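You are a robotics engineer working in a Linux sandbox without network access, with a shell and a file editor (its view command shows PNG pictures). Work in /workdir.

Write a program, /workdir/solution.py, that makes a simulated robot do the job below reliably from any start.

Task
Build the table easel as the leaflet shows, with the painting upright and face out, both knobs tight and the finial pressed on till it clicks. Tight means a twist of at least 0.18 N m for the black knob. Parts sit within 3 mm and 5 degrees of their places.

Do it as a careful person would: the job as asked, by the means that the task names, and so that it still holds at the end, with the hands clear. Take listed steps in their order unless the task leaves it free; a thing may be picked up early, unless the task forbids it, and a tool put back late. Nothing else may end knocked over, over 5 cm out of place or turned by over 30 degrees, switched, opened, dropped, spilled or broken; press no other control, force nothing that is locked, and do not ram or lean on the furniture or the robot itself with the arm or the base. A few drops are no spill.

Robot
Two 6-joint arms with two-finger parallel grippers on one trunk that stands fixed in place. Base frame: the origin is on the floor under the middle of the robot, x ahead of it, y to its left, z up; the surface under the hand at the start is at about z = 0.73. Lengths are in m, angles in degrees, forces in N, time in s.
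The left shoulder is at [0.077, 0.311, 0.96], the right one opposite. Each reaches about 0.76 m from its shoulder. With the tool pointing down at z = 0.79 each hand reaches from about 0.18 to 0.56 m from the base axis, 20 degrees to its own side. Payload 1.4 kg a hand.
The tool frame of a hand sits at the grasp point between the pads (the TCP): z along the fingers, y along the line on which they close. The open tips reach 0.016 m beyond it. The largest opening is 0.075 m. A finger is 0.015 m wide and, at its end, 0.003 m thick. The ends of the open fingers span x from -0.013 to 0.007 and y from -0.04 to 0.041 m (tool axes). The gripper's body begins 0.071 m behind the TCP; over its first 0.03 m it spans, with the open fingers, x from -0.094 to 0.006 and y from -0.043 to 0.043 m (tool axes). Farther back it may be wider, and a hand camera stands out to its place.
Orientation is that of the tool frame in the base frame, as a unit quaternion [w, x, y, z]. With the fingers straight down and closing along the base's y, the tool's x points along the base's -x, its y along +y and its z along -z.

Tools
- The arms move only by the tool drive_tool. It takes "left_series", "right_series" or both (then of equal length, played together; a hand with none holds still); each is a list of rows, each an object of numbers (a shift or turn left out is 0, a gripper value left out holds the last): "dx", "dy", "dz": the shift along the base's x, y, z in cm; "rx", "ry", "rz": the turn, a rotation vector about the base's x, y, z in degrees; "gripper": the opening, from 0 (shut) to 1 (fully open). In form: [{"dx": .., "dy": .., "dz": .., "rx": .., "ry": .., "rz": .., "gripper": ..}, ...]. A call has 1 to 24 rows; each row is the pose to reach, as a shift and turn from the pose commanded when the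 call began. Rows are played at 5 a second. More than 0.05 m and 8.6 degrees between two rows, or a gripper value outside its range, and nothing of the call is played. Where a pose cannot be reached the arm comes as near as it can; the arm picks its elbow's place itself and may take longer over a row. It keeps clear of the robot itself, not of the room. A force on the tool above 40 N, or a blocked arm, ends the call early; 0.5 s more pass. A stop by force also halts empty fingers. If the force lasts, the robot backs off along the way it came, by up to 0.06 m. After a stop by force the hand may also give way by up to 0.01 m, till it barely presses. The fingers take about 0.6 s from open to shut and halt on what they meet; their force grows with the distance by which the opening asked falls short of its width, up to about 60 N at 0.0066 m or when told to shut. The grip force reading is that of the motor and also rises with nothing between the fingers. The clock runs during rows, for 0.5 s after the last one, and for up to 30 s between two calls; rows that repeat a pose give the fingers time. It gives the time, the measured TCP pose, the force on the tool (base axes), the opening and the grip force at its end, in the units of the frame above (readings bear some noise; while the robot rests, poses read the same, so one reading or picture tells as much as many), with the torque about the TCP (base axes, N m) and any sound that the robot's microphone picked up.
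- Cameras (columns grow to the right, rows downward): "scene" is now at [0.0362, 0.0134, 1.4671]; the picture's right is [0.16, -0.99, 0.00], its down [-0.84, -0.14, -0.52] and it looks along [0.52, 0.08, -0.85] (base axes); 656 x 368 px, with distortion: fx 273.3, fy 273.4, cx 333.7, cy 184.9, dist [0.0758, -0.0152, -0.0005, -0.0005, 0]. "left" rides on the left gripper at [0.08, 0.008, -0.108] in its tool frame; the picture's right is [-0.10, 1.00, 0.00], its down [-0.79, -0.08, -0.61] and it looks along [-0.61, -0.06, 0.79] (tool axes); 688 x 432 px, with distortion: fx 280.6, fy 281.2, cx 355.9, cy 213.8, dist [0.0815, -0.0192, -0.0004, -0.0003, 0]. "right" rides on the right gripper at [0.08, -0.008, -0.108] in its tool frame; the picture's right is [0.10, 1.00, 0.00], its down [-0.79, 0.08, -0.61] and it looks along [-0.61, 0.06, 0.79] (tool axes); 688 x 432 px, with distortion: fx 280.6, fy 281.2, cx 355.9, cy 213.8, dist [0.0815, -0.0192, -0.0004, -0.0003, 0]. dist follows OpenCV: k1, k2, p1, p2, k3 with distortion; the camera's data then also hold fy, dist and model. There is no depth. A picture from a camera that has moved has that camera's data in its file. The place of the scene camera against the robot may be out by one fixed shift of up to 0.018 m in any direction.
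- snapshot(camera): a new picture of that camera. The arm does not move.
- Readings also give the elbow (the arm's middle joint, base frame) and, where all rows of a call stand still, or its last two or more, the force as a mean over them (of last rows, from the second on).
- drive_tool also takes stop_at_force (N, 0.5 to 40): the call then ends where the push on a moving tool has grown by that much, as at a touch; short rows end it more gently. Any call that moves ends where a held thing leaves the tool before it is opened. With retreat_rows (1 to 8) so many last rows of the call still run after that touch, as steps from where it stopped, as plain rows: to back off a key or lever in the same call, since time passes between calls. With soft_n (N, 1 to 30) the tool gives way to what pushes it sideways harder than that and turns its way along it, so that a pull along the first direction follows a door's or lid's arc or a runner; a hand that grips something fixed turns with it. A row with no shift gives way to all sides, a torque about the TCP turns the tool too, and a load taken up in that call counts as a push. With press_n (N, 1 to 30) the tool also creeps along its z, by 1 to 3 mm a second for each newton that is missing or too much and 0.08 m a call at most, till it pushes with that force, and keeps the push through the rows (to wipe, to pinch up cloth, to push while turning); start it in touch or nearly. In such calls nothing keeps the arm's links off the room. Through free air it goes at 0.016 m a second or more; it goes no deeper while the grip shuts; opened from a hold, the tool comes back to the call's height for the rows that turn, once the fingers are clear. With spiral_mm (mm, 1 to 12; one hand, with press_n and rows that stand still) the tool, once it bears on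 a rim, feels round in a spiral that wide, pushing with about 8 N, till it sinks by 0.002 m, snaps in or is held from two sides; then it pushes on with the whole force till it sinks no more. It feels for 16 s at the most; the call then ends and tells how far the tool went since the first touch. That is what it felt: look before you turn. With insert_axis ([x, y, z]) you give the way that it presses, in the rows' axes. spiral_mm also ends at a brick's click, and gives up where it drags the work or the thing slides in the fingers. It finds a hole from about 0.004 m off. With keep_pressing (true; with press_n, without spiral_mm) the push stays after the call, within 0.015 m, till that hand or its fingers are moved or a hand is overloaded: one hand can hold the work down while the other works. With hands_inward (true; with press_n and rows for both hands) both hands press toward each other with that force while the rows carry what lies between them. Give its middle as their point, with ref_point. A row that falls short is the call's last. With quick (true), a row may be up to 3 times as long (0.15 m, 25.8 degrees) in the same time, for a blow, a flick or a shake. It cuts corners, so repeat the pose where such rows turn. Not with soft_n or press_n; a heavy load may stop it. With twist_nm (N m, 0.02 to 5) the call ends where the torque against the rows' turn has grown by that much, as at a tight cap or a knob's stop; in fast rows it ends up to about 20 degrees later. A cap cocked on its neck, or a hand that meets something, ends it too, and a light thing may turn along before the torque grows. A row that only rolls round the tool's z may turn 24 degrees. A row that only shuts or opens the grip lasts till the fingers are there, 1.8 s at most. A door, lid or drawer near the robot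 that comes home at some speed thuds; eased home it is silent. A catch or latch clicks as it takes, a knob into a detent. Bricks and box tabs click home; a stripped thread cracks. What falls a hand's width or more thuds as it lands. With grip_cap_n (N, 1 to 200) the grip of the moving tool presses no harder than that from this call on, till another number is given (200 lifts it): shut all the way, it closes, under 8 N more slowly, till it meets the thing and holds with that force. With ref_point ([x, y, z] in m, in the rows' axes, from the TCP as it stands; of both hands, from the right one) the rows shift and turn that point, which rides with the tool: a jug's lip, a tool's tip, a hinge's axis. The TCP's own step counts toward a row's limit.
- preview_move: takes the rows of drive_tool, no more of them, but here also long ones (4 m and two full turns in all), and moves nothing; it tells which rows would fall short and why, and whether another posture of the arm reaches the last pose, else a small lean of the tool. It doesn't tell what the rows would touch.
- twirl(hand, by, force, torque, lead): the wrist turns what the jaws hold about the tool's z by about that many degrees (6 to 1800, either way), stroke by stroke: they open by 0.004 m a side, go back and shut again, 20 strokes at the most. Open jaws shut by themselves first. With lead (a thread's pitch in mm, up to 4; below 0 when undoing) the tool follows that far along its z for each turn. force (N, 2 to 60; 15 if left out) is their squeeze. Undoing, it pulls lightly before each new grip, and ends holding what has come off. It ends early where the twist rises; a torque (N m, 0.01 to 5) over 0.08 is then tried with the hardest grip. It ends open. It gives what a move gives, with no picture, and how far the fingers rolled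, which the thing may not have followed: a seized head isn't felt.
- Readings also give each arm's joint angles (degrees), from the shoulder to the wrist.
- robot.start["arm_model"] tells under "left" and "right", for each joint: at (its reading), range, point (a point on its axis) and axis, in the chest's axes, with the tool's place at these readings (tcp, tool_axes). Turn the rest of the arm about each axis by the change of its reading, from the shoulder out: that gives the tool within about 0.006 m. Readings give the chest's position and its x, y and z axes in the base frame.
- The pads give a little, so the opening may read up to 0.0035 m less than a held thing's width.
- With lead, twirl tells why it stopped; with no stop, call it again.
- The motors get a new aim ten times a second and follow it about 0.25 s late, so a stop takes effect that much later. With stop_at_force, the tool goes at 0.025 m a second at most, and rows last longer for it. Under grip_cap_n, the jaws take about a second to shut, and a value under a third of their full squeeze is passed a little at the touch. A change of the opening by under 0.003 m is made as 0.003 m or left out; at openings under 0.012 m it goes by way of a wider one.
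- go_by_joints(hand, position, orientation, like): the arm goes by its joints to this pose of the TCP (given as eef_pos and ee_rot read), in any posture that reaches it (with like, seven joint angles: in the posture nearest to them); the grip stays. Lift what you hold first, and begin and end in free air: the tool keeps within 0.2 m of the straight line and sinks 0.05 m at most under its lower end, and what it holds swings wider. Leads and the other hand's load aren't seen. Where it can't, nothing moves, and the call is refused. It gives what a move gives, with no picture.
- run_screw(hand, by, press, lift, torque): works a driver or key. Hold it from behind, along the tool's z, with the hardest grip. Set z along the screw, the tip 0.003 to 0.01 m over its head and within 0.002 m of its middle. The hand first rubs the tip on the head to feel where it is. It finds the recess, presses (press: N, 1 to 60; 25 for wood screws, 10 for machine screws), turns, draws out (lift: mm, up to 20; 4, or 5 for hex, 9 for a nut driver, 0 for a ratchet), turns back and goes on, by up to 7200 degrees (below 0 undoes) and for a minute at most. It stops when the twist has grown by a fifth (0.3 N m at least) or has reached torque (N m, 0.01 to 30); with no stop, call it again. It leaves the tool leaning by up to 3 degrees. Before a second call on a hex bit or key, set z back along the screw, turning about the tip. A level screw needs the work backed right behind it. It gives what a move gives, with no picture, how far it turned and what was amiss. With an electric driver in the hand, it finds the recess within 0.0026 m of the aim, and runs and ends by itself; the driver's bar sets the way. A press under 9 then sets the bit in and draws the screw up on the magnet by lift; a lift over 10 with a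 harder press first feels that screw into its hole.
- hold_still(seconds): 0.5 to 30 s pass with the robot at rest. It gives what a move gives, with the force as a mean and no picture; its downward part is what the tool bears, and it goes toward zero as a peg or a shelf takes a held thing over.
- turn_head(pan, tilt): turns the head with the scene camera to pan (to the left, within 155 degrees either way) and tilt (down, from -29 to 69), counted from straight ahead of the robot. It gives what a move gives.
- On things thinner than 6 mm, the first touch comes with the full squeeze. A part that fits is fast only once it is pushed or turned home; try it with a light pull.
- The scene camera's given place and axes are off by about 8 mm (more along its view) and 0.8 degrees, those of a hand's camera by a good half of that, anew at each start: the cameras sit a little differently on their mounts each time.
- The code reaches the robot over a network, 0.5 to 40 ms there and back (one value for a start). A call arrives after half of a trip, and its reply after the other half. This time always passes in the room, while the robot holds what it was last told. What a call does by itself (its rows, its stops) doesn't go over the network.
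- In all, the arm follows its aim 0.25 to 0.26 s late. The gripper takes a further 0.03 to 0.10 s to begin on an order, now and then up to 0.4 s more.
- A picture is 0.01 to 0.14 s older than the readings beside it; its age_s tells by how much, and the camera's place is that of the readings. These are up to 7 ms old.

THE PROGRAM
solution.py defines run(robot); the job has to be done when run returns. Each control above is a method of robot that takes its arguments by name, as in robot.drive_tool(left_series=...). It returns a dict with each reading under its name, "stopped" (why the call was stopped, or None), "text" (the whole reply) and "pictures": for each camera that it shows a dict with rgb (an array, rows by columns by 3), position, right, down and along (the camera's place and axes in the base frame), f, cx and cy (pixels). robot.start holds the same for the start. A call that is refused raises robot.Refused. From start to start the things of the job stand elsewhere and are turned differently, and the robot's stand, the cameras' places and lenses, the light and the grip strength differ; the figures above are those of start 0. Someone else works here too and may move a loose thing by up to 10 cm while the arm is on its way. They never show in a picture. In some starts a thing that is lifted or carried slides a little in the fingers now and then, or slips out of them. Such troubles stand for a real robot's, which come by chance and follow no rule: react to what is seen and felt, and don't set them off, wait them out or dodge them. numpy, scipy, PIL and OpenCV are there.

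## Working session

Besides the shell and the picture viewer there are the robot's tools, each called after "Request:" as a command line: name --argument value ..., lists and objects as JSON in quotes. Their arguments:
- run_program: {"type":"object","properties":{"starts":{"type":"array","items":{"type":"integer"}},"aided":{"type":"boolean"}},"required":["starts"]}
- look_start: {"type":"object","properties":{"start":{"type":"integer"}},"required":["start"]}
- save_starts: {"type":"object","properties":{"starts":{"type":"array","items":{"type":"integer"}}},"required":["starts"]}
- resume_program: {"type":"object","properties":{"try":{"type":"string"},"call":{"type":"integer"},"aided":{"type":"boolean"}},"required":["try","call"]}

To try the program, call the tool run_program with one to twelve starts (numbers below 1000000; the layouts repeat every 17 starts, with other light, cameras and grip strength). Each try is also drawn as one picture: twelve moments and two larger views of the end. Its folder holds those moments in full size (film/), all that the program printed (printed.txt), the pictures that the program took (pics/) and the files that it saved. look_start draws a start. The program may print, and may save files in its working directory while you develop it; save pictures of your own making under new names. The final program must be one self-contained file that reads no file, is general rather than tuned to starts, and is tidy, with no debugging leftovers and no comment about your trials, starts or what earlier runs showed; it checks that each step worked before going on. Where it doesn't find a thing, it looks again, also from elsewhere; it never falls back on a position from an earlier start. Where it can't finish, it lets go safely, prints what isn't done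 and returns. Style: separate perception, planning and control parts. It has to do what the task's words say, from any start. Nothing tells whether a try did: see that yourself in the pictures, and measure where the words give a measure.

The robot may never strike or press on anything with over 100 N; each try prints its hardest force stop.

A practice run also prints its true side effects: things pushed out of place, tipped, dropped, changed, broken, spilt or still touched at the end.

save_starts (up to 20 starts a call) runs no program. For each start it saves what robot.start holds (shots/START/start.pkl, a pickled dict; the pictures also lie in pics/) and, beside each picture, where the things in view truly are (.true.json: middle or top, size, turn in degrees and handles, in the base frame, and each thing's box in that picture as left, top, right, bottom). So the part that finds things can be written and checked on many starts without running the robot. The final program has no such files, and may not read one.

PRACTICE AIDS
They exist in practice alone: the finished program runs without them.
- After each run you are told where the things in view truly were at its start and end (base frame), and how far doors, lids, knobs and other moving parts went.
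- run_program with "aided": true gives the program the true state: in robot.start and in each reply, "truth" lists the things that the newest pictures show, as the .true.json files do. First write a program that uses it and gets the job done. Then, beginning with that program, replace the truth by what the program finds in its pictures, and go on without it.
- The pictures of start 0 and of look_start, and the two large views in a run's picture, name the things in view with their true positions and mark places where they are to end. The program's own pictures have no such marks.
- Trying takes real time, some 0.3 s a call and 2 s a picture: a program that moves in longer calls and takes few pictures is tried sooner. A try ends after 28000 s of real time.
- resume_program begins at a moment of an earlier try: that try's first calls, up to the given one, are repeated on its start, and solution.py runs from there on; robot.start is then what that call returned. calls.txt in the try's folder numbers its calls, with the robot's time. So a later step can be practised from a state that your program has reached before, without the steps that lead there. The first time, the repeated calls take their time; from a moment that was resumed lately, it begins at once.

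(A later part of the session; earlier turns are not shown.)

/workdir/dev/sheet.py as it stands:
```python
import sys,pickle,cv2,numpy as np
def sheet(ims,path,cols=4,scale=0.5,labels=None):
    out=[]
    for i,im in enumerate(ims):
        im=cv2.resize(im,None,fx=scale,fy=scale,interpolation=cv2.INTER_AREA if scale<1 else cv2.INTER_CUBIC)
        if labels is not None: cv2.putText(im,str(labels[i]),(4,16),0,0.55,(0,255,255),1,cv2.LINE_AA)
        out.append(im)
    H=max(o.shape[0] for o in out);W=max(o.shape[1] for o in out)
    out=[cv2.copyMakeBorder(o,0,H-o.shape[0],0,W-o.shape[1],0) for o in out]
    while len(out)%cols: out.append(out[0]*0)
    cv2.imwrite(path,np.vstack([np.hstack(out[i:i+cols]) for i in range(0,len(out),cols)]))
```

```bash
cd /workdir/dev/src && cat j_site.py k_rig.py l_skills.py
```

```text
# ======================================================================
# Planning, part 4: where to stand the base, so that the short arms reach every step
# ======================================================================

CHANGE_OF_HANDS, CHANGE_OF_GRIP = 3.0, 6.0


class SitePlanner(RoutePlanner):
    def free_sites(self):
        base = self.world.one("base")
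        sites = np.array([shift(x, y, TABLE_Z) @ turn_z(yaw) for x in np.arange(0.26, 0.45, 0.02)
                          for y in np.arange(-0.24, 0.25, 0.03) for yaw in np.arange(0, 360, 12) * DEG])
        rim = np.c_[base.shape.skin[:360:3], np.zeros(120)]
        sites = sites[self.space(without=base).clearance(place_balls(sites, rim), table=False) > 0.02]
        return sites[np.linalg.norm(sites[:, :2, 3], axis=1) < 0.47]

    def fetching_costs(self, kind):
        """For each hand and each grasp, what it would cost to get such a part held that way."""
        grasps, costs = grasps_of(kind), []
        for thing in self.world.all(kind.name):
            direct = np.array([self.rate(hand, kind, grasps, resting(thing.pose, kind), self.space(without=thing)).min(0)
                               for hand in self.world.hands.values()])
            passed = np.where(np.isfinite(direct[::-1].min(1, keepdims=True)) & kind.passable, CHANGE_OF_HANDS, CHANGE_OF_GRIP)
            costs.append(np.minimum(direct, passed))
        return dict(zip(self.world.hands.values(), grasps.cost + np.mean(costs, 0)))

    def reach_costs(self, step, sites, fetching):
        """About what a step would cost at each site, judged by the easel's own parts and the arms' reach."""
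        easel, kind, all_grasps = shift(z=TABLE_Z) @ EASEL, step.kind, grasps_of(step.kind)
        berth = goal_of(step, easel)
        built = Space([(earlier.kind.shape, easel @ earlier.place) for earlier in STEPS[:STEPS.index(step)]])
        tools = berth.pose @ kind.alike()[:, None] @ all_grasps.tool
        gap = np.full(tools.shape[:2], np.inf)
        for (before, after, slack), across in itertools.product(berth.stations, np.unique(all_grasps.width)):
            some = (all_grasps.width == across) & (gap > MM)
            balls = place_balls(before @ tools[some] @ after, hand_balls(across + slack)[::-4])
            gap[some] = np.minimum(gap[some], built.clearance(balls, 0.012))
        tightness = np.where(gap > MM, gap_cost(np.maximum(gap, 0)), np.inf)
        best = np.full(len(sites), np.inf)
        for hand, cost in fetching.items():
            traits = all_grasps.traits
            chosen = np.unique(np.concatenate([
                distinct(traits, -(own + tightness.min(0)), 1.0, 12 if kind.is_round else 50) for own in (cost, all_grasps.cost)]))
            chosen = chosen[np.isfinite(tightness.min(0)[chosen])]
            on_table = (sites @ shift(z=-TABLE_Z))[:, None, None]
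            room = np.min([joint_room(joints_for(hand.name, on_table @ (before @ tools[:, chosen] @ after)) - hand.local[0])
                           for before, after, _ in berth.stations[:3]], 0)
            costs = np.where(room > 6 * DEG, room_cost(room) + tightness[:, chosen], np.inf)
            best = np.minimum(best, (berth.weigh(tools[:, chosen], costs) + cost[chosen]).min((1, 2)))
        return best

    def rehearse(self, site):
        """What the routes of all steps would cost with the base at a site."""
        before, waiting, total = self.world.values(), list(self.world.things), 0.0
        try:
            for step in STEPS:
                goal = goal_of(step, site @ EASEL) if step.hosts else resting(site, step.kind)
                thing, route = self.easiest([thing for thing in waiting if thing.kind is step.kind], goal)
                thing.local = site @ EASEL @ step.place
                waiting.remove(thing)
                total += route.cost
                note("   ", step.name, "%.1f" % route.cost, route.hand.name, route.then)  # DEV
        except Setback as setback:
            note("   ", setback)  # DEV
            total += 100 * len(waiting)
        self.world.restore(before)
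        return total

    def site(self):
        """The best pose for the base."""
        sites = self.free_sites()
        costs = np.zeros(len(sites))
        for name in ("ledge", "knob", "peg", "painting", "finial", "upright", "mast", "holder", "rail", "collar"):
            fetching = self.fetching_costs(KINDS[name])
            for step in (step for step in STEPS if step.kind.name == name):
                costs += np.minimum(np.concatenate([self.reach_costs(step, sites, fetching)]), 30)
                hopeful = np.argsort(costs)[:max(150, len(costs) // 2)]
                sites, costs = sites[hopeful], costs[hopeful]
        traits = np.c_[sites[:, :2, 3] / 0.04, sites[:, :2, 0] / 0.3]
        best = (math.inf, None)
        for count, k in enumerate(distinct(traits, -costs, 1.0, 12)):
            note("  site", sites[k, :2, 3], round(heading(sites[k]) / DEG), "%.1f" % costs[k])  # DEV
            best = min(best, (self.rehearse(sites[k]), sites[k]), key=lambda pair: pair[0])
            if best[0] < costs[k] + 6 or (best[0] < 100 and count >= 3):
                break
        return best[1]
# ======================================================================
# Control, part 1: moving the soft arms, and keeping the belief up to date
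# ======================================================================

STIFFNESS = np.array([80, 80, 80, 10, 10, 10.0])
FRICTION = np.array([0.3, 0.3, 0.45, 0.75, 0.75, 0.78]) * DEG
FRICTION_PER_NM = np.array([0, 0.125, 0.11, 0.3, 0.8, 0]) * DEG
DROOP = np.array([-0.05, 0.2, -0.3, 0.1, 0, -0.1]) * DEG
ROWS_PER_CALL = 24
ROW_SHIFT, ROW_TURN = 0.047, 8.2 * DEG


def eased(rows):
    """Fractions of a way that takes that many rows at full speed, with a soft start and stop."""
    k = np.arange(max(2, math.ceil(rows + 2.1)))
    speed = np.minimum(np.minimum(k + 0.6, k[::-1] + 0.4), 2.5)
    return np.cumsum(speed) / speed.sum()


def rows_between(tools, shift_per_row, turn_per_row):
    """How many rows each step along a series of poses takes."""
    steps = inverse(tools[:-1]) @ tools[1:]
    return np.maximum(np.linalg.norm(steps[:, :3, 3], axis=1) / shift_per_row,
                      Rotation.from_matrix(steps[:, :3, :3]).magnitude() / turn_per_row)


def directions(start, postures):
    """For each posture of a series, which way (-1 to 1) each joint is going."""
    way, ways = np.zeros(6), []
    for step in np.diff(np.r_[[start], postures], axis=0):
        way = np.clip(way + step / (0.15 * DEG), -1, 1)
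        ways.append(way)
    return np.array(ways)


class Rig:
    """Sends the robot's calls. Each command leads its joint by the friction, which is learnt on the way."""

    def __init__(self, robot, world):
        self.robot, self.world = robot, world
        self.trim = {hand: np.zeros((2, 6)) for hand in world.hands.values()}
        self.take_in(robot.start)
        self.aim = {hand: hand.q for hand in world.hands.values()}
        self.adrift = set()

    def take_in(self, reply):
        for name, hand in self.world.hands.items():
            q = joints_for(name, from_quaternion(reply[f"{name}_ee_rot"], reply[f"{name}_eef_pos"]))
            moved = np.zeros(6) if hand.q is None else q - hand.q
            self.world.arm_moved(hand, q, np.clip(hand.came_from + moved / (0.12 * DEG), -1, 1))
            hand.opening = reply[f"{name}_grip_width"]
        self.reply = reply

    def lead(self, hand, postures, ways):
        torques = gravity_torques(hand.name, postures, hand.load)
        sag = (torques - gravity_torques(hand.name, postures)) / STIFFNESS
        up, down = self.trim[hand]
        return ways * (FRICTION + FRICTION_PER_NM * np.abs(torques) + (up - down) / 2) + DROOP + (up + down) / 2 - sag

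    def send(self, hand, aims, opening=None, **options):
        """Plays a series of joint commands, in as many rows and calls as it takes."""
        aims = np.r_[[self.aim[hand]], aims]
        counts = rows_between(tool_at(hand.name, aims), ROW_SHIFT, ROW_TURN).astype(int) + 1
        aims = np.concatenate([np.linspace(a, b, n + 1)[1:] for a, b, n in zip(aims, aims[1:], counts)])
        for part in np.array_split(aims, math.ceil(len(aims) / ROWS_PER_CALL)):
            start, tools = tool_at(hand.name, self.aim[hand]), tool_at(hand.name, part)
            turns = Rotation.from_matrix(tools[:, :3, :3] @ start[:3, :3].T).as_rotvec(degrees=True)
            rows = [dict(zip(("dx", "dy", "dz", "rx", "ry", "rz"), row))
                    for row in np.c_[(tools[:, :3, 3] - start[:3, 3]) * 100, turns].tolist()]
            if opening is not None:
                rows[0]["gripper"] = float(np.clip(opening / FULL_OPENING, 0, 1))
            self.take_in(self.robot.drive_tool(**{f"{hand.name}_series": rows}, **options))
            self.aim[hand] = part[-1]
            if self.reply["stopped"]:
                self.aim = {arm: arm.q for arm in self.aim}
                self.adrift = set(self.aim)
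                held = self.world.held_by(hand)
                if held and "left the tool" in self.reply["stopped"]:
                    raise Missing(held, "slipped out of the fingers")
                raise Setback(f"the {hand.name} arm was stopped: {self.reply['stopped']}")

    def follow(self, hand, postures, push=None, opening=None, free=True):
        """Goes through the postures; `push` is a force and a torque (tool axes) to bear on something at the end."""
        if not np.all(np.isfinite(postures)):
            raise Setback(f"the {hand.name} arm cannot reach that far")
        play, start = hand.local[3], hand.q
        ways = directions(start + hand.came_from * play, postures)
        came_from = np.where(np.abs(ways) > 0.9, ways, hand.came_from)
        postures = postures - came_from * play
        postures, ways = np.r_[[start], postures, postures[-1:]], np.r_[0.7 * ways[1:2], ways, ways[-1:]]
        aims = postures + self.lead(hand, postures, ways)
        if push is not None:
            aims[-2:] += jacobian(hand.name, postures[-1]).T @ push / STIFFNESS
        self.send(hand, aims, opening)
        moved = (np.abs(hand.q - start) > 0.25 * DEG) & (np.abs(ways[-1]) > 0.9)
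        hand.came_from = np.where(moved, ways[-1], hand.came_from)
        miss = postures[-1] - hand.q
        TRACE.append(("move", hand.name, start, postures, aims, hand.q, free, self.reply))  # DEV
        if free:
            lesson = 0.35 * np.clip(miss, -0.7 * DEG, 0.7 * DEG) * np.array([ways[-1] > 0.9, ways[-1] < -0.9])
            self.trim[hand] = np.clip(self.trim[hand] + lesson, -0.8 * DEG, 0.8 * DEG)

    def travel(self, hand, path, opening=None):
        """Goes straight from posture to posture."""
        postures = []
        for a, b in zip(np.r_[[hand.q], path], path):
            fine = np.linspace(a, b, 21)
            rows = np.r_[0, np.cumsum(np.maximum(rows_between(tool_at(hand.name, fine), 0.04, 7 * DEG), np.abs(b - a).max() / (180 * DEG)))]
            postures += [a + t * (b - a) for t in np.interp(eased(rows[-1]) * rows[-1], rows, np.linspace(0, 1, 21))]
        self.follow(hand, np.array(postures), opening=opening)

    def line(self, hand, goal, speed=0.05, **options):
        """Takes the tool straight to a pose."""
        start = hand.pose
        rows = rows_between(np.array([start, goal]), speed / 5, 4 * DEG)[0]
        self.follow(hand, hand.joints_to_reach(np.array([blend(start, goal, t) for t in eased(rows)])), **options)

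    def resync(self, hand):
        """Makes the commanded pose known again after a stop. The arm must be in free air."""
        T = tool_at(hand.name, hand.q)
        x, y, z, w = Rotation.from_matrix(T[:3, :3]).as_quat()
        self.aim[hand] = hand.q
        self.take_in(self.robot.go_by_joints(hand=hand.name, position=T[:3, 3].tolist(), orientation=[w, x, y, z],
                                             like=list(self.reply[f"{hand.name}_joint angles"])))
        self.adrift.discard(hand)

    def grip(self, hand, opening):
        self.send(hand, [self.aim[hand]], opening)

    def picture(self, name):
        return Picture(self.robot.snapshot(camera=name)["pictures"][name])
# ======================================================================
# Control, part 2: looking, taking, passing and putting down
# ======================================================================

# How a part may lie in the fingers (tool axes): just taken, and after a move.
FRESH_GRIP = spread((0.8, 0.25, 0.8), (0.5, 1.5, 0.5))
CARRIED = spread((0.3, 0.05, 0.3), (0.15, 0.5, 0.15))


class Handling:
    def __init__(self, world, rig, planner):
        self.world, self.rig, self.planner = world, rig, planner

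    def go(self, hand, posture, opening=None):
        """Takes a hand to a posture; the other arm makes room if it has to."""
        other = self.world.other(hand)
        gap = self.planner.clearance(hand, posture, Space(arm_shapes(other.frames, other.opening)), table=False)
        path = self.planner.path(hand, posture) if gap > LEEWAY or self.world.held_by(other) else None
        if path is None and not self.world.held_by(other):
            self.park(other)
            path = self.planner.path(hand, posture)
        if path is None:
            raise Setback(f"the {hand.name} arm has no free way")
        self.rig.travel(hand, path, opening)
        self.shake(self.world.held_by(hand), CARRIED)

    def park(self, hand):
        """Takes a hand out of the way, after the other one if that blocks it."""
        for mover in (hand, self.world.other(hand), hand):
            if np.abs(hand.q - PARKED).max() < 5 * DEG:
                return
            path = self.planner.path(mover, PARKED)
            if path is not None:
                self.rig.travel(mover, path)
                self.shake(self.world.held_by(mover), CARRIED)

    def shake(self, thing, covariance):
        if thing:
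            self.world.loosen(thing, spread_at(thing.pose, thing.parent.pose, covariance))

    def stir(self, thing):
        """Whatever lies near a part that is taken or put down may shift a little."""
        for other in self.world.things:
            if other.known and other.parent is None and np.linalg.norm(other.middle - thing.middle) < other.shape.radius + thing.shape.radius:
                self.world.loosen(other, 0.3 ** 2 * other.surprises)

    def look(self, hand, wanted=()):
        """Takes a picture with a hand's camera; tells whether all the wanted things are where they are believed to be."""
        view = View(self.world, self.rig.picture(hand.name), hand.camera)
        TRACE.append(("look", hand.name, dump(self.world), [self.world.things.index(t) for t in wanted], self.rig.robot.count))  # DEV
        before = [inverse(view.pose) @ t.pose for t in wanted]  # DEV
        if self.world.doubt(hand.camera, hand)[1, 1] > (0.4 * MM) ** 2:
            view.match_fingers()
        near = [thing for thing in self.world.things
                if thing.known and np.linalg.norm(thing.middle - view.pose[:3, 3]) < 0.4 + thing.shape.radius]
        found = view.check(near)
        note("  look", hand.name, "#%d" % self.rig.robot.count, sum(found.values()), "bad:", [t.kind.name for t in found if not found[t]], [(t.kind.name, found.get(t), six(step_between(b, inverse(view.pose) @ t.pose))) for t, b in zip(wanted, before)])  # DEV
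        return all(found.get(thing) for thing in wanted)

    def reach(self, hand, goal, tolerance, speed=0.04):
        """Takes the tool straight to a pose, and once more if it comes to rest too far off."""
        for _ in range(3):
            self.rig.line(hand, goal, speed)
            note("  reach", six(step_between(goal, hand.pose)))  # DEV
            if np.linalg.norm(hand.pose[:3, 3] - goal[:3, 3]) < tolerance:
                break

    def take(self, hand, thing, grasp):
        """Takes a part from where it rests, or from the other hand."""
        giver, tool, width = thing.holder, grasp.tool[0], grasp.width[0]
        self.go(hand, hand.joints_to_reach(thing.pose @ tool @ shift(z=-BACK_OFF)), width + TAKING_SLACK)
        for back in (BACK_OFF, 0.6 * BACK_OFF):
            if not giver:
                self.world.loosen(thing, on_a_level(thing.pose, 0.7, 0.5, 0.3, 0.5))
            if not self.look(hand, [thing]):
                raise Missing(thing)
            self.rig.line(hand, thing.pose @ tool @ shift(z=0.4 * BACK_OFF - back))
        self.reach(hand, thing.pose @ tool, 1.3 * MM)
        off = step_between(hand.pose, thing.pose @ tool) * (1, 0, 1, 0, 1, 0)
        self.rig.grip(hand, max(0.0, width - thing.kind.squeeze))
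        note("  grip", hand.opening, width, self.rig.reply[hand.name + "_finger_force"])  # DEV
        if not -4.5 * MM < hand.opening - width < 2.5 * MM:
            self.rig.grip(hand, width + TAKING_SLACK)
            self.rig.line(hand, hand.pose @ shift(z=-BACK_OFF))
            raise Missing(thing)
        T = hand.pose @ nudge(off) @ inverse(tool)
        if giver:
            self.open_and_withdraw(giver, thing.width)
        else:
            self.stir(thing)
        self.world.put(thing, T, spread_at(T, hand.pose, FRESH_GRIP), hand, hand)
        thing.width, thing.place, hand.load = width, None, thing.kind.mass
        if not giver:
            self.rig.line(hand, shift(*resting(T, thing.kind).clear) @ hand.pose)
        self.look(hand, [thing])

    def open_and_withdraw(self, hand, width):
        self.rig.grip(hand, width + LEAVING_SLACK)
        hand.load = 0.0
        self.rig.line(hand, hand.pose @ shift(z=-BACK_OFF))

    def pass_over(self, thing, route):
        giver = thing.holder
        self.go(giver, giver.joints_to_reach(route.pose @ inverse(thing.local)))
        self.look(giver, [thing])
        self.take(self.world.other(giver), thing, route.next_grasp)

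    def put_down(self, thing, spot):
        hand = thing.holder
        self.go(hand, hand.joints_to_reach(shift(z=0.03) @ spot @ inverse(thing.local)))
        self.look(hand, [thing])
        self.rig.line(hand, shift(z=8 * MM) @ spot @ inverse(thing.local))
        self.rig.line(hand, shift(z=-2.5 * MM) @ spot @ inverse(thing.local), 0.02, free=False)
        off = step_between(pose(None, thing.middle), pose(None, thing.middle) @ pose(thing.pose[:3, :3] @ spot[:3, :3].T))
        x, y, _ = thing.middle - apply(spot, thing.shape.middle)
        T = shift(x, y) @ spot @ turn(spot[2, :3] * off[5])
        note("  put down", six(step_between(T, thing.pose)))  # DEV
        self.stir(thing)
        self.world.put(thing, T, on_a_level(T, 2, 2, 0.5, 0.3))
        self.open_and_withdraw(hand, thing.width)
        if not self.look(hand, [thing]):
            raise Missing(thing)

    def bring(self, thing, goal):
        """Gets the part into a hand that can put it at the goal; gives the look-alike pose that it will have there."""
        for _ in range(7):
            _, route = self.planner.easiest([thing], goal)
            note(" route", thing.kind.name, "%.1f" % route.cost, route.hand.name, route.then, (route.grasp.tool[0, :3, 3] * 1e3).round(), route.grasp.tool[0, :3, 2].round(2), route.grasp.tool[0, :3, 1].round(2), route.pose[:3, 3].round(3))  # DEV
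            if not thing.holder:
                self.park(self.world.other(route.hand))
                self.take(route.hand, thing, route.grasp)
            elif route.then == "other hand":
                self.pass_over(thing, route)
            elif route.then == "table":
                self.put_down(thing, route.pose)
            else:
                return route.pose
        raise Setback(f"no way was found to hold the {thing.kind.name} right")
```

```bash
cd /workdir/dev && cat src/m_fitting.py exp1.py r1.py devtail.py build.py
```

```text
# ======================================================================
# Control, part 3: fitting a held part into its place
# ======================================================================

HOVER = 6 * MM


class Fitting:
    """One step of the leaflet, from the moment at which a hand holds the part the right way."""

    def __init__(self, handling, step, thing):
        self.handling, self.world, self.rig, self.planner = handling, handling.world, handling.rig, handling.planner
        self.step, self.thing, self.hand = step, thing, thing.holder
        self.watcher = self.world.other(self.hand)
        self.hosts = [self.world.at(host) for host in step.hosts]

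    def part_at(self, height):
        """Where the part belongs at that height over its place, as its hosts now stand."""
        poses = np.array([host.pose @ inverse(host.place.place) @ self.step.lifted(height) for host in self.hosts])
        if len(poses) == 1:
            return poses[0]
        ends = transform_each(poses, self.step.tips)
        return frame(poses[:, :3, 2].sum(0), ends[1] - ends[0], ends.mean(0)) @ shift(*-self.step.tips.mean(0))

    def tool_at(self, height):
        return self.part_at(height) @ inverse(self.thing.local)

    @property
    def out(self):
        return unit(self.part_at(1.0)[:3, 3] - self.part_at(0.0)[:3, 3])

    @property
    def height(self):
        return np.max((apply(self.thing.pose, self.step.tips) - apply(self.part_at(0), self.step.tips)) @ self.out)

    @property
    def offsets(self):
        """How far each tip is beside its way."""
        off = apply(self.thing.pose, self.step.tips) - apply(self.part_at(self.height), self.step.tips)
        return off - np.outer(off @ self.out, self.out)

    def report(self, tag):  # DEV
        R = self.world.at(STEPS[0]).pose[:3, :3] @ EASEL[:3, :3]  # DEV
        note("  %s height %.1f off" % (tag, self.height * 1e3), (self.offsets @ R * 1e3).round(1).tolist(), "rot", (R.T @ self.thing.pose[:3, :3] @ step_between(self.part_at(0), self.thing.pose)[3:] / DEG).round(1), "sd %.2f" % (self.doubt_measure()(self.world.cov) * 1e3), "F", self.rig.reply[self.hand.name + "_wrist_force"])  # DEV

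    def doubt_measure(self):
        """A function that tells from a covariance how well the tips are known against the hosts."""
        slopes = np.concatenate([
            self.world.slope(self.thing, host, frame(self.out, (0.6, 0.7, 0.4), tip))[:3] * [[1], [1], [0.5]]
            for host, tip in zip(itertools.cycle(self.hosts), apply(self.thing.pose, self.step.tips))])
        return lambda covariance: math.sqrt(np.trace(slopes @ covariance @ slopes.T) / len(self.step.tips))

    def glance(self):
        """Looks with each camera that can tell something from where it is."""
        nodes, doubt = [self.thing] + self.hosts, self.doubt_measure()
        for hand in (self.hand, self.watcher):
            if doubt(View(self.world, hand.lens, hand.camera).promise(nodes)) < 0.85 * doubt(self.world.cov):
                self.handling.look(hand, nodes)
        self.report("seen")  # DEV

    def inspect(self, enough):
        """Takes the other hand round till its pictures show the part well enough against its hosts."""
        nodes, doubt = [self.thing] + self.hosts, self.doubt_measure()
        tools = np.array([self.tool_at(0) @ shift(z=-BACK_OFF), self.tool_at(0), self.tool_at(self.step.travel / 2)])
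        sweep = [pair for q in joints_for(self.hand.name, tools) if np.all(np.isfinite(q))
                 for pair in arm_shapes(link_frames(self.hand.name, q), self.hand.opening)]
        for _ in range(3):
            if doubt(self.world.cov) < enough:
                break
            focus = apply(self.thing.pose, self.step.tips).mean(0)
            posture, left = self.planner.best_outlook(self.watcher, nodes, focus, doubt, self.planner.space(arm=self.hand, more=sweep))
            note("  outlook %.2f -> %.2f" % (doubt(self.world.cov) * 1e3, left * 1e3))  # DEV
            if left > doubt(self.world.cov) or posture is self.watcher.q:
                break
            self.handling.go(self.watcher, posture)
            self.handling.look(self.watcher, nodes)
            self.report("seen")  # DEV

    def move(self, height, speed=0.025, free=False, **options):
        self.rig.line(self.hand, self.tool_at(height), speed, free=free, **options)
        self.report("move to %.1f:" % (height * 1e3))  # DEV

    def touched(self):
        """After a touch the part may sit otherwise in the fingers, and the base may have shifted."""
        self.handling.shake(self.thing, 2 * CARRIED)
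        base = self.world.at(STEPS[0])
        self.world.loosen(base, on_a_level(base.pose, 0.3, 0.2))

    def approach(self):
        travel = self.step.travel
        self.handling.go(self.hand, self.hand.joints_to_reach(self.tool_at(travel + STAND_OFF)))
        self.move(travel + 2 * HOVER, free=True)
        self.glance()
        self.inspect(0.45 * MM)

    def enter(self, depth):
        """Taps till the part goes in."""
        travel = self.step.travel
        for _ in range(12):
            self.move(travel + HOVER, free=True)
            for deeper in (0, 5 * MM, 10 * MM):
                self.move(travel - depth - deeper)
                self.touched()
                self.glance()
                if self.height < travel - 0.6 * depth:
                    return
                self.inspect(0.6 * MM)
                if self.height > travel - 0.8 * MM or np.abs(self.offsets).max() > 2.5 * MM:
                    break
            self.move(travel + 2 * HOVER, free=True)
        raise Setback(f"the {self.step.name} does not go in")

    def slide_home(self):
        for k in range(5):
            self.move(-(2 + k) * MM, 0.05)
            self.touched()
            self.glance()
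            self.inspect(1.0 * MM)
            if self.height < 1.2 * MM:
                return
        raise Setback(f"the {self.step.name} does not go home")

    def let_go(self):
        base, thing = self.world.at(STEPS[0]), self.thing
        home = self.part_at(0) @ inverse(self.step.lifted(0)) @ self.step.place
        self.world.put(thing, home, spread(1.5, 0.7), base, base)
        thing.place = self.step
        self.handling.open_and_withdraw(self.hand, thing.width)
        for hand in (self.hand, self.watcher):
            self.handling.look(hand, [thing])
        note("  placed", six(step_between(base.pose @ EASEL @ self.step.place, thing.pose)))  # DEV

    def run(self):
        self.approach()
        self.enter(min(7 * MM, self.step.travel))
        self.slide_home()
        self.let_go()


class Pegging(Fitting):
    """A peg has no stop: it is slid to its depth by eye."""

    def slide_home(self):
        self.move(3 * MM, 0.04)
        for _ in range(6):
            self.touched()
            self.glance()
            self.inspect(0.7 * MM)
            if abs(self.height) < 0.8 * MM:
                return
            self.move(0.0, 0.015)
        raise Setback(f"the {self.step.name} does not come to its depth")


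class Screwing(Fitting):
    """A knob is turned on, stroke by stroke, about the stud's axis."""

    def tool_spun(self, height, spin):
        return self.part_at(height) @ turn_z(spin) @ inverse(self.thing.local)

    def spins(self):
        """The longest clockwise series of spins that the arm can go through."""
        spins = np.arange(0, -720, -6) * DEG
        postures = self.hand.joints_to_reach(np.array([self.tool_spun(self.step.travel / 2, spin) for spin in spins]))
        good = joint_room(postures) > 7 * DEG
        space = self.planner.space(without=self.thing, arm=self.watcher)
        balls = hand_balls(self.thing.width + TAKING_SLACK)
        good[good] = space.clearance(arm_balls(link_frames(self.hand.name, self.hand.true_joints(postures[good])), balls)) > 3 * MM
        runs = [list(run) for is_good, run in itertools.groupby(range(len(spins)), good.item) if is_good]
        return spins[max(runs, key=len)[:32]]

    def stroke(self, spins, height, **options):
        way = np.interp(eased(len(spins)), np.linspace(0, 1, len(spins)), spins)
        self.rig.follow(self.hand, self.hand.joints_to_reach(np.array([self.tool_spun(height, spin) for spin in way])), free=False, **options)
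        miss = step_between(self.tool_spun(height, spins[-1]) @ self.thing.local, self.hand.pose @ self.thing.local)
        note("  stroke", six(miss), "T", np.array(self.rig.reply[self.hand.name + "_torque"]) @ self.out, "F", self.rig.reply[self.hand.name + "_wrist_force"], self.hand.opening)  # DEV
        return miss

    def run(self):
        self.world.relabel(self.thing, turn_z(-self.spins()[0]))
        self.approach()
        self.move(self.step.travel + HOVER, free=True)
        self.move(self.step.travel - 4 * MM)
        self.touched()
        self.glance()
        self.inspect(0.5 * MM)
        checkpoint(self.rig, "knob on stud")  # DEV
        spins = self.spins()
        note("spins", spins[[0, -1]] / DEG, "tilt", angle_between(self.hand.pose[:3, 2], -self.out) / DEG)
        height = self.height
        for k in range(KNOB_STROKES):
            miss = self.stroke(spins, height - 1.5 * MM)
            self.touched()
            self.handling.look(self.watcher, [self.thing] + self.hosts)
            self.report("stroke %d" % k)
            height = self.height
            truth_report(self.rig.robot, self.world, "knob")
            if miss[5] > 4 * DEG:
                break
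            self.rig.grip(self.hand, self.thing.width + TAKING_SLACK)
            self.stroke(spins[::-1], height)
            self.rig.grip(self.hand, 0.0)
        self.let_go()


class Pressing(Fitting):
    """The finial is pushed on till it clicks."""

    def slide_home(self):
        for force in (5, 10, 15, 20, 25, 30):
            T = self.tool_at(self.height - MM)
            along = -T[:3, :3].T @ self.out * force
            self.rig.line(self.hand, T, 0.02, free=False, push=np.r_[along, np.cross(self.thing.local[:3, 3], along)])
            self.touched()
            self.handling.look(self.watcher, [self.thing] + self.hosts)
            self.report("push %d" % force)
            truth_report(self.rig.robot, self.world, "finial")
            if self.height < 0.8 * MM:
                break
        self.rig.line(self.hand, self.hand.pose, 0.02, free=False)


KNOB_STROKES = 30
FITTINGS = {"peg": Pegging, "knob": Screwing, "finial": Pressing}
NAMES={'easel base':'base','easel upright':'upright','easel mast':'mast','stop peg':'peg','easel ledge':'ledge','landscape painting':'painting','canvas holder':'holder','top rail':'rail','brass collar':'collar','black knob':'knob','walnut finial':'finial'}
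def truth_pose(t):
    n=NAMES[t['name']];k=KINDS[n];R=turn_z(t['yaw']*DEG)
    if n in('upright','mast','peg'):R=R@turn_x(-90*DEG)
    if n=='holder':R=R@turn_y(math.pi)
    if n=='finial':R=R@turn_x(-82*DEG)
    return shift(*t['centre'])@R@shift(*-k.shape.middle)
SITE=shift(0.37,0.05,TABLE_Z)@turn_z(200*DEG)
def setup(robot):
    robot=Proxy(robot);w=World();w.logged=True
    rig=Rig(robot,w);P=SitePlanner(w);H=Handling(w,rig,P)
    if RESUME: resume(rig);return robot,w,rig,P,H
    for k,h in w.hands.items(): h.lens=Lens(robot.start['pictures'][k])
    out=[(NAMES[t['name']],truth_pose(t)) for t in robot.truth if t['name'] in NAMES]
    out=[(n,T@turn_z(math.pi)@at_mm(0,16,0) if n=='holder' and False else T) for n,T in out]
    m=next(T for n,T in out if n=='mast');p=next(T for n,T in out if n=='painting')
    c=apply(m,(-0.0185,0,0.1195));out.append(('tray',shift(c[0],c[1],TABLE_Z)@turn_z(heading(m))))
    c=apply(p,(0,-0.1,0));out.append(('board',shift(c[0],c[1],TABLE_Z)@turn_z(heading(p)+math.pi/2)))
    for n,T in sorted(out,key=lambda p:p[0] not in('tray','board')):
        if n=='holder': T=shift(*apply(T,KINDS[n].shape.middle))@pose(T[:3,:3])@turn_z(HFLIP)@shift(*-KINDS[n].shape.middle)
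        t=next(t for t in w.all(n) if not t.known);w.put(t,T,on_a_level(T,1.5,1 if n!='finial' else 40,0.5,0.3 if KINDS[n].lies_flat else 3),w.one('board') if n in('peg','painting','holder') else None)
    for k,h in w.hands.items():
        for focus in ([(0.5,0.4,0.74),(0.5,0.15,0.74)] if k=='left' else [(0.5,-0.3,0.74),(0.5,-0.1,0.74)]):
            for q in P.outlooks(h,np.array(focus),P.space(arm=w.other(h)),(0.25,0.3),4)[::3]:
                H.go(h,q);H.look(h)
        H.park(h);note(h.local/DEG)
    checkpoint(rig,'surveyed')
    return robot,w,rig,P,H
HFLIP=math.pi
def try_step(w,rig,P,H,st):
    note('STEP',st.name)
    for h in list(rig.adrift):
        if not w.held_by(h): H.park(h);q0=h.q.copy();rig.resync(h);note('resync',(h.q-q0)/DEG)
    ts=[x for x in w.all(st.kind.name) if x.holder] or [t for t in w.all(st.kind.name) if not t.place]
    if not st.hosts:
        t=ts[0];H.put_down(t,H.bring(t,resting(P.site(),st.kind)));t.place=st
    else:
        goal=goal_of(st,w.one('base').pose@EASEL);t=P.easiest(ts,goal)[0];T=H.bring(t,goal);w.relabel(t,inverse(T)@goal.pose)
        checkpoint(rig,'holding '+st.name) ;FITTINGS.get(st.kind.name,Fitting)(H,st,t).run()
    truth_report(rig.robot,w,st.kind.name);checkpoint(rig,st.name)

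def refind(w,rig,H,t):
    last=t.middle;h=t.holder
    if h:
        w.put(t,t.pose,spread(5,5));h.load=0;w.forget(t);rig.grip(h,0.04)
    for h in w.hands.values():
        if not w.held_by(h): H.park(h)
    c=[]
    for cam in ('scene','left','right'):
        rig.picture(cam);c+=[x for x in rig.robot.truth if NAMES.get(x['name'])==t.kind.name]
    others=[o for o in w.all(t.kind.name) if o is not t and o.known]
    c=[x for x in c if all(np.linalg.norm(o.middle-x['centre'])>0.012 for o in others)]
    x=min(c,key=lambda x:np.linalg.norm(last-x['centre']));note('REFOUND',x)
    T=truth_pose(x)
    if t.kind.name=='holder': T=shift(*apply(T,t.shape.middle))@pose(T[:3,:3])@turn_z(HFLIP)@shift(*-t.shape.middle)
    w.put(t,T,on_a_level(T,2,2,1,1))
def do_step(w,rig,P,H,st):
    for k in range(3):
        try: return try_step(w,rig,P,H,st)
        except Missing as e: note('MISSING',e);refind(w,rig,H,e.thing)
    raise Setback('gave up')
def truth_report(robot,w,only=''):
    T={}
    for t in TRACE:
        if t[0]=='truth':
            for x in t[2]: T.setdefault(x['name'],[]).append((t[1],x))
    b=T['easel base'][-1][1];B=shift(b['centre'][0],b['centre'][1],TABLE_Z)@turn_z(b['yaw']*DEG)@EASEL
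    for x in robot.truth:
        p=apply(inverse(B),x['centre'])*1e3
        if abs(p[0])<100 and abs(p[1])<50 and 'base' not in x['name'] and only in x['name']: note('  truth',x['name'],p.round(1),x.get('yaw'),x.get('tilt'))
def run(robot):
    try:
        robot,w,rig,P,H=setup(robot)
        for st in STEPS:
            if not w.at(st): do_step(w,rig,P,H,st)
    except Exception: traceback.print_exc(file=__import__('sys').stdout)
    save_trace()
import pickle, base64, zlib, time, traceback
np.set_printoptions(precision=2, suppress=True, linewidth=200)
TRACE = []
CLOCK = [0.0]
def note(*a): print("%6.1f" % CLOCK[0], *a, flush=True)
def six(d): return "[%.1f %.1f %.1f|%.1f %.1f %.1f]" % (*(d[:3] * 1e3), *(d[3:] / DEG))
def dump(w):
    idx = lambda n: None if n is None else w.nodes.index(n)
    return dict(cov=w.cov.copy(), local=[None if n.local is None else n.local.copy() for n in w.nodes], parent=[idx(getattr(n, "parent", None)) for n in w.nodes],
                things=[(None if t.place is None else STEPS.index(t.place), t.width) for t in w.things],
                hands={k: (h.q, h.came_from, h.opening, h.load, dict(h.lens.__dict__)) for k, h in w.hands.items()},
                room=[([s.corners for s in sh.solids], T) for sh, T in w.room[1:]])
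def load(w, d):
    w.cov = d["cov"].copy()
    for n, l, p in zip(w.nodes, d["local"], d["parent"]):
        n.local = l
        if not isinstance(n, Hand): n.parent = None if p is None else w.nodes[p]
    for t, (p, wd) in zip(w.things, d["things"]): t.place, t.width = None if p is None else STEPS[p], wd
    for k, h in w.hands.items():
        h.q, h.came_from, h.opening, h.load, L = d["hands"][k]; h.lens = Lens.__new__(Lens); h.lens.__dict__.update(L)
    w.room = w.room[:1]
    for cs, T in d["room"]:
        sh = Shape(); sh.solids = [Solid(c, hull_planes(c), []) for c in cs]; w.room.append((sh, T))
    return w
class Proxy:
    def __init__(s, r): s._r = r; s.start = r.start; s.Refused = r.Refused; s.count = 0; s.truth = r.start.get("truth")
    def __getattr__(s, k):
        def f(*a, **kw):
            r = getattr(s._r, k)(*a, **kw); s.count += 1; CLOCK[0] = r.get("clock", CLOCK[0])
            if r.get("truth"): s.truth = r["truth"]; TRACE.append(("truth", s.count, r["truth"]))
            snd = [l for l in r.get("text", "").split("\n") if "sound" in l.lower() or "heard" in l.lower() or "click" in l.lower() or "thud" in l.lower()]
            if snd: note("  SOUND", snd)
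            return r
        return f
def checkpoint(rig, tag, **more):
    pickle.dump(dict(world=dump(rig.world), aim={h.name: a for h, a in rig.aim.items()}, trim={h.name: a for h, a in rig.trim.items()}, count=rig.robot.count, **more), open("cp%04d.pkl" % rig.robot.count, "wb"))
    note("CHECKPOINT", rig.robot.count, tag)
def resume(rig):
    d = pickle.loads(zlib.decompress(base64.b64decode(RESUME))); load(rig.world, d["world"]); rig.robot.count = d["count"]
    for k, h in rig.world.hands.items(): rig.aim[h], rig.trim[h] = d["aim"][k], d["trim"][k]
    return d
def save_trace():
    for t in TRACE:
        if t[0] == "look": t[2]["cov"] = t[2]["cov"].astype(np.float64)
        if t[0] == "move": t[7].pop("pictures", None); t[7].pop("truth", None)
    pickle.dump(TRACE, open("trace.pkl", "wb"))
DEPTH = [0]
def _logged(name, describe):
    plain = getattr(World, name)
    def f(w, *a, **k):
        if not DEPTH[0] and getattr(w, "logged", False) and a[0] is not w.lens and "match_loosely" not in [x.name for x in traceback.extract_stack(limit=3)]: TRACE.append(("op", name, w.nodes.index(a[0])) + describe(w, *a, **k))
        DEPTH[0] += 1
        try: return plain(w, *a, **k)
        finally: DEPTH[0] -= 1
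    setattr(World, name, f)
_ix = lambda w, n: None if n is None else w.nodes.index(n)
_logged("put", lambda w, n, T, c, parent=None, tied_to=None: (T if T is None or tied_to is None else inverse(tied_to.pose) @ T, c, _ix(w, parent), _ix(w, tied_to)))
_logged("loosen", lambda w, n, c: (c,))
_logged("relabel", lambda w, n, m: (m,))
_logged("arm_moved", lambda w, n, q, c: (q, c))
"""build.py: lib.py only | build.py exp.py [cp.pkl]: dev solution | build.py final: clean solution"""
import glob,sys,py_compile,os,zlib,base64
os.chdir('/workdir/dev')
src=''.join(open(f).read().rstrip('\n')+'\n\n\n' for f in sorted(glob.glob('src/*.py'))).rstrip('\n')+'\n'
tail='\n\n'+open('devtail.py').read()
open('lib.py','w').write(src+tail);py_compile.compile('lib.py',doraise=True)
a=sys.argv[1:]
if a==['final']:
    import re
    out=''.join(l for l in src.splitlines(True) if not l.rstrip().endswith('# DEV'))
    out=re.sub(r'\n\n\n(?=    )','\n\n',out);out=re.sub(r'\n{4,}','\n\n\n',out)
elif a:
    cp=[f for f in a if f.endswith('.pkl')]
    out=src+tail+'\nRESUME=%r\n'%(base64.b64encode(zlib.compress(open(cp[0],'rb').read())) if cp else None)+''.join('\n\n'+open(f).read() for f in a if f.endswith('.py'))
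if a: open('../solution.py','w').write(out);py_compile.compile('../solution.py',doraise=True)
print(src.count('\n'),'lines')
```

```bash
cd /workdir/dev && cat replay0.py tools.py lk.py; ls -la ../runs/017_start4 | head -40; ls ../runs/017_start4/pics | wc -l; ls ../shots | head -30
```

```text
from lk import *
run=sys.argv[1];L=looks(run);F=files(run);w=None;last=None
for n in sorted(L):
    t=L[n];d=load(World(),t[2])
    if w is None: w=load(World(),t[2])
    for k in HANDS:
        a,b=w.hands[k],d.hands[k];w.arm_moved(a,b.q,b.came_from);a.opening,a.load=b.opening,b.load
    for i,(a,b) in enumerate(zip(w.things,d.things)):
        pb=None if b.parent is None else w.nodes[d.nodes.index(b.parent)]
        if pb is not a.parent or (pb is None and np.abs(a.pose-b.pose)[:3,3].max()>0.02) or np.abs(a.local-b.local)[:3,:3].max()>0.5:
            for o in w.things:
                if o.parent is None and np.linalg.norm(o.middle-a.middle)<o.shape.radius+a.shape.radius: w.loosen(o,0.09*o.surprises)
            w.put(a,b.pose if pb is None else pb.pose@b.local,spread(1.5,1.5) if pb is not None else on_a_level(b.pose,2,2,.5,.3),pb,pb)
        a.place=b.place
        if a.holder: w.loosen(a,CARRIED)
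    if w.one('base').place: w.loosen(w.one('base'),on_a_level(w.one('base').pose,.2,.15))
    h=w.hands[t[1]];v=View(w,load_picture(F[n]),h.camera);b=v.pose;t0=time.time()
    if w.doubt(h.camera,h)[1,1]>(0.4*MM)**2: v.match_fingers()
    sd=np.sqrt(np.diag(w.doubt(w.lens,None)))
    f=v.check([x for x in w.things if x.known and np.linalg.norm(x.middle-v.pose[:3,3])<0.4+x.shape.radius])
    if t[1]=='right' or not all(f.values()): print(n,t[1],sum(f.values()),[x.kind.name for x in f if not f[x]],six(step_between(b,v.pose)),'sd',six(sd),'%.1fs'%(time.time()-t0),flush=True)
for h in w.hands.values(): print(h.local/DEG)
from lib import *
import pickle,json,time
from sheet import sheet
np.set_printoptions(precision=2,suppress=True,linewidth=170)
U6=np.r_[[1e3]*3,[1/DEG]*3]
NAMES={'easel base':'base','easel upright':'upright','easel mast':'mast','stop peg':'peg','easel ledge':'ledge','landscape painting':'painting','canvas holder':'holder','top rail':'rail','brass collar':'collar','black knob':'knob','walnut finial':'finial','fittings board':'board'}
def read_q(r,h): return joints_for(h,from_quaternion(r[h+'_ee_rot'],r[h+'_eef_pos']))
def truth_pose(t):
    n=NAMES[t['name']];k=KINDS[n];R=turn_z(t['yaw']*DEG)
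    if n in('upright','mast','peg'):R=R@turn_x(-90*DEG)
    if n=='holder':R=R@turn_y(math.pi)@turn_z(math.pi)
    if n=='finial':R=R@turn_x(-82*DEG)
    return shift(*t['centre'])@R@shift(*-k.shape.middle)
def draw(view,nodes=None,z=1.0,centre=None,size=None,gam=0.8,marks=None):
    P=view.picture;w=view.world;nodes=nodes or [t for t in w.things if t.known]
    size=size or (int(P.width*z),int(P.height*z));c=np.array([P.width/2,P.height/2]) if centre is None else P.project(apply(inverse(view.pose),centre))
    s=-z if view.camera is not w.head else z
    M=np.array([[s,0,size[0]/2-s*c[0]],[0,s,size[1]/2-s*c[1]]]);im=cv2.warpAffine((255*(P.rgb[:,:,::-1]/255.)**gam).astype(np.uint8),M,size,flags=cv2.INTER_CUBIC)
    if nodes:
        E,S=view.render(nodes,4/max(1,z/1.5))
        for p,o in zip(E.pixel@M[:,:2].T+M[:,2],E.owner):
            ok=None if marks is None else marks.get(nodes[o])
            cv2.circle(im,tuple((p*16).astype(int)),12,(255,255,0) if ok is None else (0,255,0) if ok else (0,0,255),-1,cv2.LINE_AA,4)
    return im
import glob
NAMES['ribbed parts board']='tray'
def truth_things(s):
    d={}
    for f in sorted(glob.glob(f'/workdir/shots/{s}/pics/*.true.json')):
        for t in json.load(open(f))['things']: d[(t['name'],tuple(t['centre']))]=t
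    return list(d.values())
def poses_from_truth(things):
    out=[(NAMES[t['name']],truth_pose(t)) for t in things if t['name'] in NAMES and NAMES[t['name']] not in('tray','board')]
    m=next(T for n,T in out if n=='mast');p=next(T for n,T in out if n=='painting')
    c=apply(m,(0.0185*-1,0,0.1195));out.append(('tray',shift(c[0],c[1],TABLE_Z)@turn_z(heading(m))))
    c=apply(p,(0,-0.1,0));out.append(('board',shift(c[0],c[1],TABLE_Z)@turn_z(heading(p)+math.pi/2)))
    return out
def truth_world(s):
    w=World();st=pickle.load(open(f'/workdir/shots/{s}/start.pkl','rb'))
    for h in HANDS:
        w.arm_moved(w.hands[h],PARKED.copy(),np.zeros(6));w.hands[h].lens=Lens(st['pictures'][h])
    for n,T in poses_from_truth(truth_things(s)):
        t=next(t for t in w.all(n) if not t.known);w.put(t,T,spread(1,.5))
    return w
from tools import *
import sys
def looks(run):
    tr=pickle.load(open(f'/workdir/runs/{run}/trace.pkl','rb'));return {t[4]:t for t in tr if t[0]=='look'}
def files(run):
    fs=[f for f in sorted(glob.glob(f'/workdir/runs/{run}/pics/*.png'),key=lambda f:int(f.split('/')[-1].split('_')[0])) if not f.split('/')[-1].startswith('000')]
    ns=[int(l.split()[0]) for l in open(f'/workdir/runs/{run}/calls.txt') if 'snapshot' in l]
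    return dict(zip(ns[::-1],fs[::-1]))
def load_picture(f):
    d=json.load(open(f[:-4]+'.json'));d['rgb']=cv2.imread(f)[:,:,::-1].copy();return Picture(d)
def view_of(run,L,n):
    t=L[n];w=load(World(),t[2]);h=w.hands[t[1]];f=files(run)[n];assert t[1] in f
    return View(w,load_picture(f),h.camera),[w.things[i] for i in t[3]]
if __name__=='__main__':
    run=sys.argv[1];L=looks(run);ims=[];ns=list(map(int,sys.argv[2:]))
    for n in ns:
        v,wanted=view_of(run,L,n);w=v.world
        near=[t for t in w.things if t.known and np.linalg.norm(t.middle-v.pose[:3,3])<0.4+t.shape.radius]
        f=v.match(near);ims.append(draw(v,near,marks=f))
    sheet(ims,'/tmp/lk.png',2,1.0,ns)
total 35668
drwxr-xr-x  4 agent agent     4096 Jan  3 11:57 .
drwxr-xr-x 20 agent agent     4096 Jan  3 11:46 ..
-rw-r--r--  1 agent agent     6118 Jan  1  1970 calls.txt
-rw-r--r--  1 agent agent   282360 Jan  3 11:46 cp0018.pkl
-rw-r--r--  1 agent agent   282382 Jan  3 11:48 cp0059.pkl
-rw-r--r--  1 agent agent   282393 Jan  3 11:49 cp0069.pkl
-rw-r--r--  1 agent agent   282394 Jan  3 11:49 cp0088.pkl
-rw-r--r--  1 agent agent   282405 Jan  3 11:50 cp0099.pkl
-rw-r--r--  1 agent agent   282406 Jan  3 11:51 cp0132.pkl
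-rw-r--r--  1 agent agent   282417 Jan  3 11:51 cp0144.pkl
-rw-r--r--  1 agent agent   282418 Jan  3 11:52 cp0176.pkl
-rw-r--r--  1 agent agent   282429 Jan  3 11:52 cp0189.pkl
-rw-r--r--  1 agent agent   282430 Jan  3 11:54 cp0219.pkl
-rw-r--r--  1 agent agent   282441 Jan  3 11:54 cp0232.pkl
drwxr-xr-x  2 agent agent     4096 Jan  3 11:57 film
-rw-r--r--  1 agent agent  1438217 Jan  1  1970 film.png
drwxr-xr-x  2 agent agent    12288 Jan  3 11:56 pics
-rw-r--r--  1 agent agent    32547 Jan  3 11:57 printed.txt
-rw-r--r--  1 agent agent   122363 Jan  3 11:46 solution.py
-rw-r--r--  1 agent agent 31779911 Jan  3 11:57 trace.pkl
230
0
1
10
11
12
13
14
15
16
2
3
4
5
6
7
8
9
```

```bash
cd /workdir/dev && cat armfit2.py | head -80; grep -v "^ *[0-9.]*   *\(move\|seen\|reach\|look\|outlook\)" ../runs/017_start4/printed.txt | head -120
```

```text
import sys,pickle,numpy as np
from kin import *
from scipy.optimize import least_squares
np.set_printoptions(precision=2,suppress=True,linewidth=170)
exec(open('armfit.py').read().split("good=")[0])
F=pickle.load(open('fit.pkl','rb'));good=[i for i in F['use'] if cnt[i]>=50]
C=F['cams']
Gv=[grav(l['h'],l['q']) for l in L]
def lastdir(i):
    l=A[idx[i]];return np.sign(l['qc']-l['q'])
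Dv=[lastdir(i) for i in range(len(L))]
def model(x,i,use):
    l=L[i];h=l['h'];k=7+(0 if h=='left' else 12);p=x[k:k+12].reshape(2,6);q=l['q'];s=x[31:].reshape(-1,6)
    if use[4] and h=='right': s=s[4:]
    dq=np.radians(p[0]+use[0]*s[0]*Gv[i]+use[1]*s[1]*np.tanh(Gv[i]/0.03)+use[2]*s[2]*Dv[i]+use[3]*s[3]*q)
    t,R=fk(h,q+dq);return t+R@(CP[h]+p[1,:3]*1e-3),R@Rot.from_rotvec(np.radians(p[1,3:])).as_matrix()@CR[h],R
def res(x,use,raw=False):
    Q=Rot.from_rotvec(np.radians(x[3:6])).as_matrix();o=[];c0=np.array([0.5,0,0.8])
    for i in good:
        c,R,Rt=model(x,i,use);cs=c0+Q@(C[i][:3,3]-c0)*(1+x[6]*0.01)+x[:3]*1e-3
        o.append(np.r_[(cs-c)*1000,Rot.from_matrix(Rt.T@Q@C[i][:3,:3]@R.T@Rt).as_rotvec(degrees=True)])
    o=np.array(o)
    if raw:return o
    return np.r_[(o*[2,2,2,10,10,10]).ravel(),x[:7]*[2,2,2,10,10,10,10],x[7:]*0.2]
if __name__=='__main__':
  for use in [(1,0,0,0,0),(1,1,0,0,0),(1,1,1,0,0),(1,1,1,1,0),(1,1,1,0,1),(1,1,1,1,1)]:
    r=least_squares(res,np.zeros(31+48),args=(use,),loss='soft_l1');o=res(r.x,use,True)
    print(use,o.std(0),r.x[:7]);
    if use in[(1,1,1,0,0),(1,1,1,0,1),(1,1,1,1,1)]:print(np.c_[r.x[7:19].reshape(2,6),r.x[19:31].reshape(2,6)]);print(np.c_[r.x[31:55].reshape(4,6),r.x[55:].reshape(4,6)])
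  print(np.std(Gv,0),np.mean(Gv,0))
  15.9 [[-0.81  0.19 -0.87  1.43 -1.76 -2.41]
 [ 0.    0.03  0.01  0.42  0.1   0.18]
 [ 0.    0.    0.    0.15  0.14  0.01]
 [-0.12 -0.07  0.01 -0.06 -0.08 -0.04]
 [-0.01  0.   -0.   -0.01  0.03 -0.02]]
  35.4 [[ 0.11 -3.    2.31 -3.14  0.54  1.28]
 [ 0.    0.07  0.12  0.38  0.47  0.19]
 [ 0.    0.    0.    0.15  0.1   0.01]
 [-0.06 -0.07 -0.11 -0.01 -0.07 -0.04]
 [ 0.01  0.01  0.02  0.01  0.    0.  ]]
  35.4 CHECKPOINT 18 surveyed
  35.4 STEP base
  35.4   site [ 0.3  -0.06] 168 28.1
  35.4     base 2.4 right goal
  35.4     mast 0.7 left goal
  35.4     left upright 0.8 left goal
  35.4     right upright 1.2 left goal
  35.4     left peg 3.9 right other hand
  35.4     right peg 2.6 right goal
  35.4     ledge 8.8 left other hand
  35.4     painting 0.8 right goal
  35.4     holder 5.5 right other hand
  35.4     rail 1.0 left goal
  35.4     left collar 2.5 right goal
  35.4     right collar 2.5 right goal
  35.4     left knob 2.7 right goal
  35.4     right knob 3.1 right goal
  35.4     finial 3.2 right goal
  35.4   site [ 0.34 -0.03] 168 28.5
  35.4     base 1.2 right goal
  35.4     mast 0.9 left goal
  35.4     left upright 1.0 left goal
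  35.4     right upright 0.9 left goal
  35.4     left peg 4.2 right other hand
  35.4     right peg 1.7 right goal
  35.4     ledge 8.7 left other hand
  35.4     painting 0.8 right goal
  35.4     holder 5.5 right other hand
  35.4     rail 0.9 left goal
  35.4     left collar 2.5 right goal
  35.4     right collar 2.4 right goal
  35.4     left knob 2.7 right goal
  35.4     right knob 3.0 right goal
  35.4     finial 3.2 right goal
  35.4   site [ 0.38 -0.03] 180 28.5
  35.4     base 0.9 right goal
  35.4     mast 0.7 left goal
  35.4     left upright 0.7 left goal
  35.4     right upright 0.8 left goal
  35.4     left peg 2.0 left goal
  35.4     right peg 1.7 right goal
  35.4     ledge 8.8 left other hand
  35.4     painting 0.7 right goal
  35.4     holder 6.0 right other hand
  35.4     rail 1.2 left goal
  35.4     left collar 2.5 right goal
  35.4     right collar 2.5 right goal
  35.4     left knob 3.1 right goal
  35.4     right knob 3.1 right goal
  35.4     finial 3.2 right goal
  35.4   site [0.42 0.  ] 180 28.8
  35.4     base 0.8 right goal
  35.4     mast 0.8 left goal
  35.4     left upright 0.9 left goal
  35.4     right upright 0.7 left goal
  35.4     left peg 1.7 left goal
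  35.4     right peg 1.6 right goal
  35.4     ledge 8.6 left other hand
  35.4     painting 0.7 right goal
  35.4     holder 5.8 right other hand
  35.4     rail 1.0 left goal
  35.4     left collar 2.5 right goal
  35.4     right collar 2.5 right goal
  35.4     left knob 3.4 right goal
  35.4     right knob 3.1 right goal
  35.4     finial 3.2 right goal
  35.4  route base 0.8 right goal [ 7.  6. 37.] [-0.71 -0.12 -0.7 ] [-0.   -0.98  0.17] [0.42 0.   0.73]
  64.1 MISSING the base is not where it was
  69.3 REFOUND {'name': 'easel base', 'centre': [0.521, -0.011, 0.756], 'size': [0.2, 0.17, 0.051], 'yaw': -73.0, 'tilt': 0, 'foot_top_z': [0.73, 0.781]}
  69.3 STEP base
  69.3   site [ 0.3  -0.06] 168 28.1
  69.3     base 2.1 left table
  69.3     mast 0.7 left goal
  69.3     left upright 0.8 left goal
  69.3     right upright 1.2 left goal
  69.3     left peg 3.9 right other hand
  69.3     right peg 2.6 right goal
  69.3     ledge 8.8 left other hand
  69.3     painting 0.8 right goal
  69.3     holder 5.5 right other hand
  69.3     rail 1.0 left goal
  69.3     left collar 2.5 right goal
  69.3     right collar 2.5 right goal
  69.3     left knob 2.7 right goal
  69.3     right knob 3.1 right goal
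  69.3     finial 3.2 right goal
  69.3   site [ 0.34 -0.03] 168 28.5
  69.3     base 2.0 left table
  69.3     mast 0.9 left goal
  69.3     left upright 1.0 left goal
  69.3     right upright 0.9 left goal
  69.3     left peg 4.2 right other hand
  69.3     right peg 1.7 right goal
  69.3     ledge 8.7 left other hand
  69.3     painting 0.8 right goal
  69.3     holder 5.5 right other hand
  69.3     rail 0.9 left goal
  69.3     left collar 2.5 right goal
  69.3     right collar 2.4 right goal
  69.3     left knob 2.7 right goal
  69.3     right knob 3.0 right goal
  69.3     finial 3.2 right goal
  69.3   site [ 0.38 -0.03] 180 28.5
  69.3     base 2.0 left table
  69.3     mast 0.7 left goal
  69.3     left upright 0.7 left goal
  69.3     right upright 0.8 left goal
  69.3     left peg 2.0 left goal
  69.3     right peg 1.7 right goal
  69.3     ledge 8.8 left other hand
```

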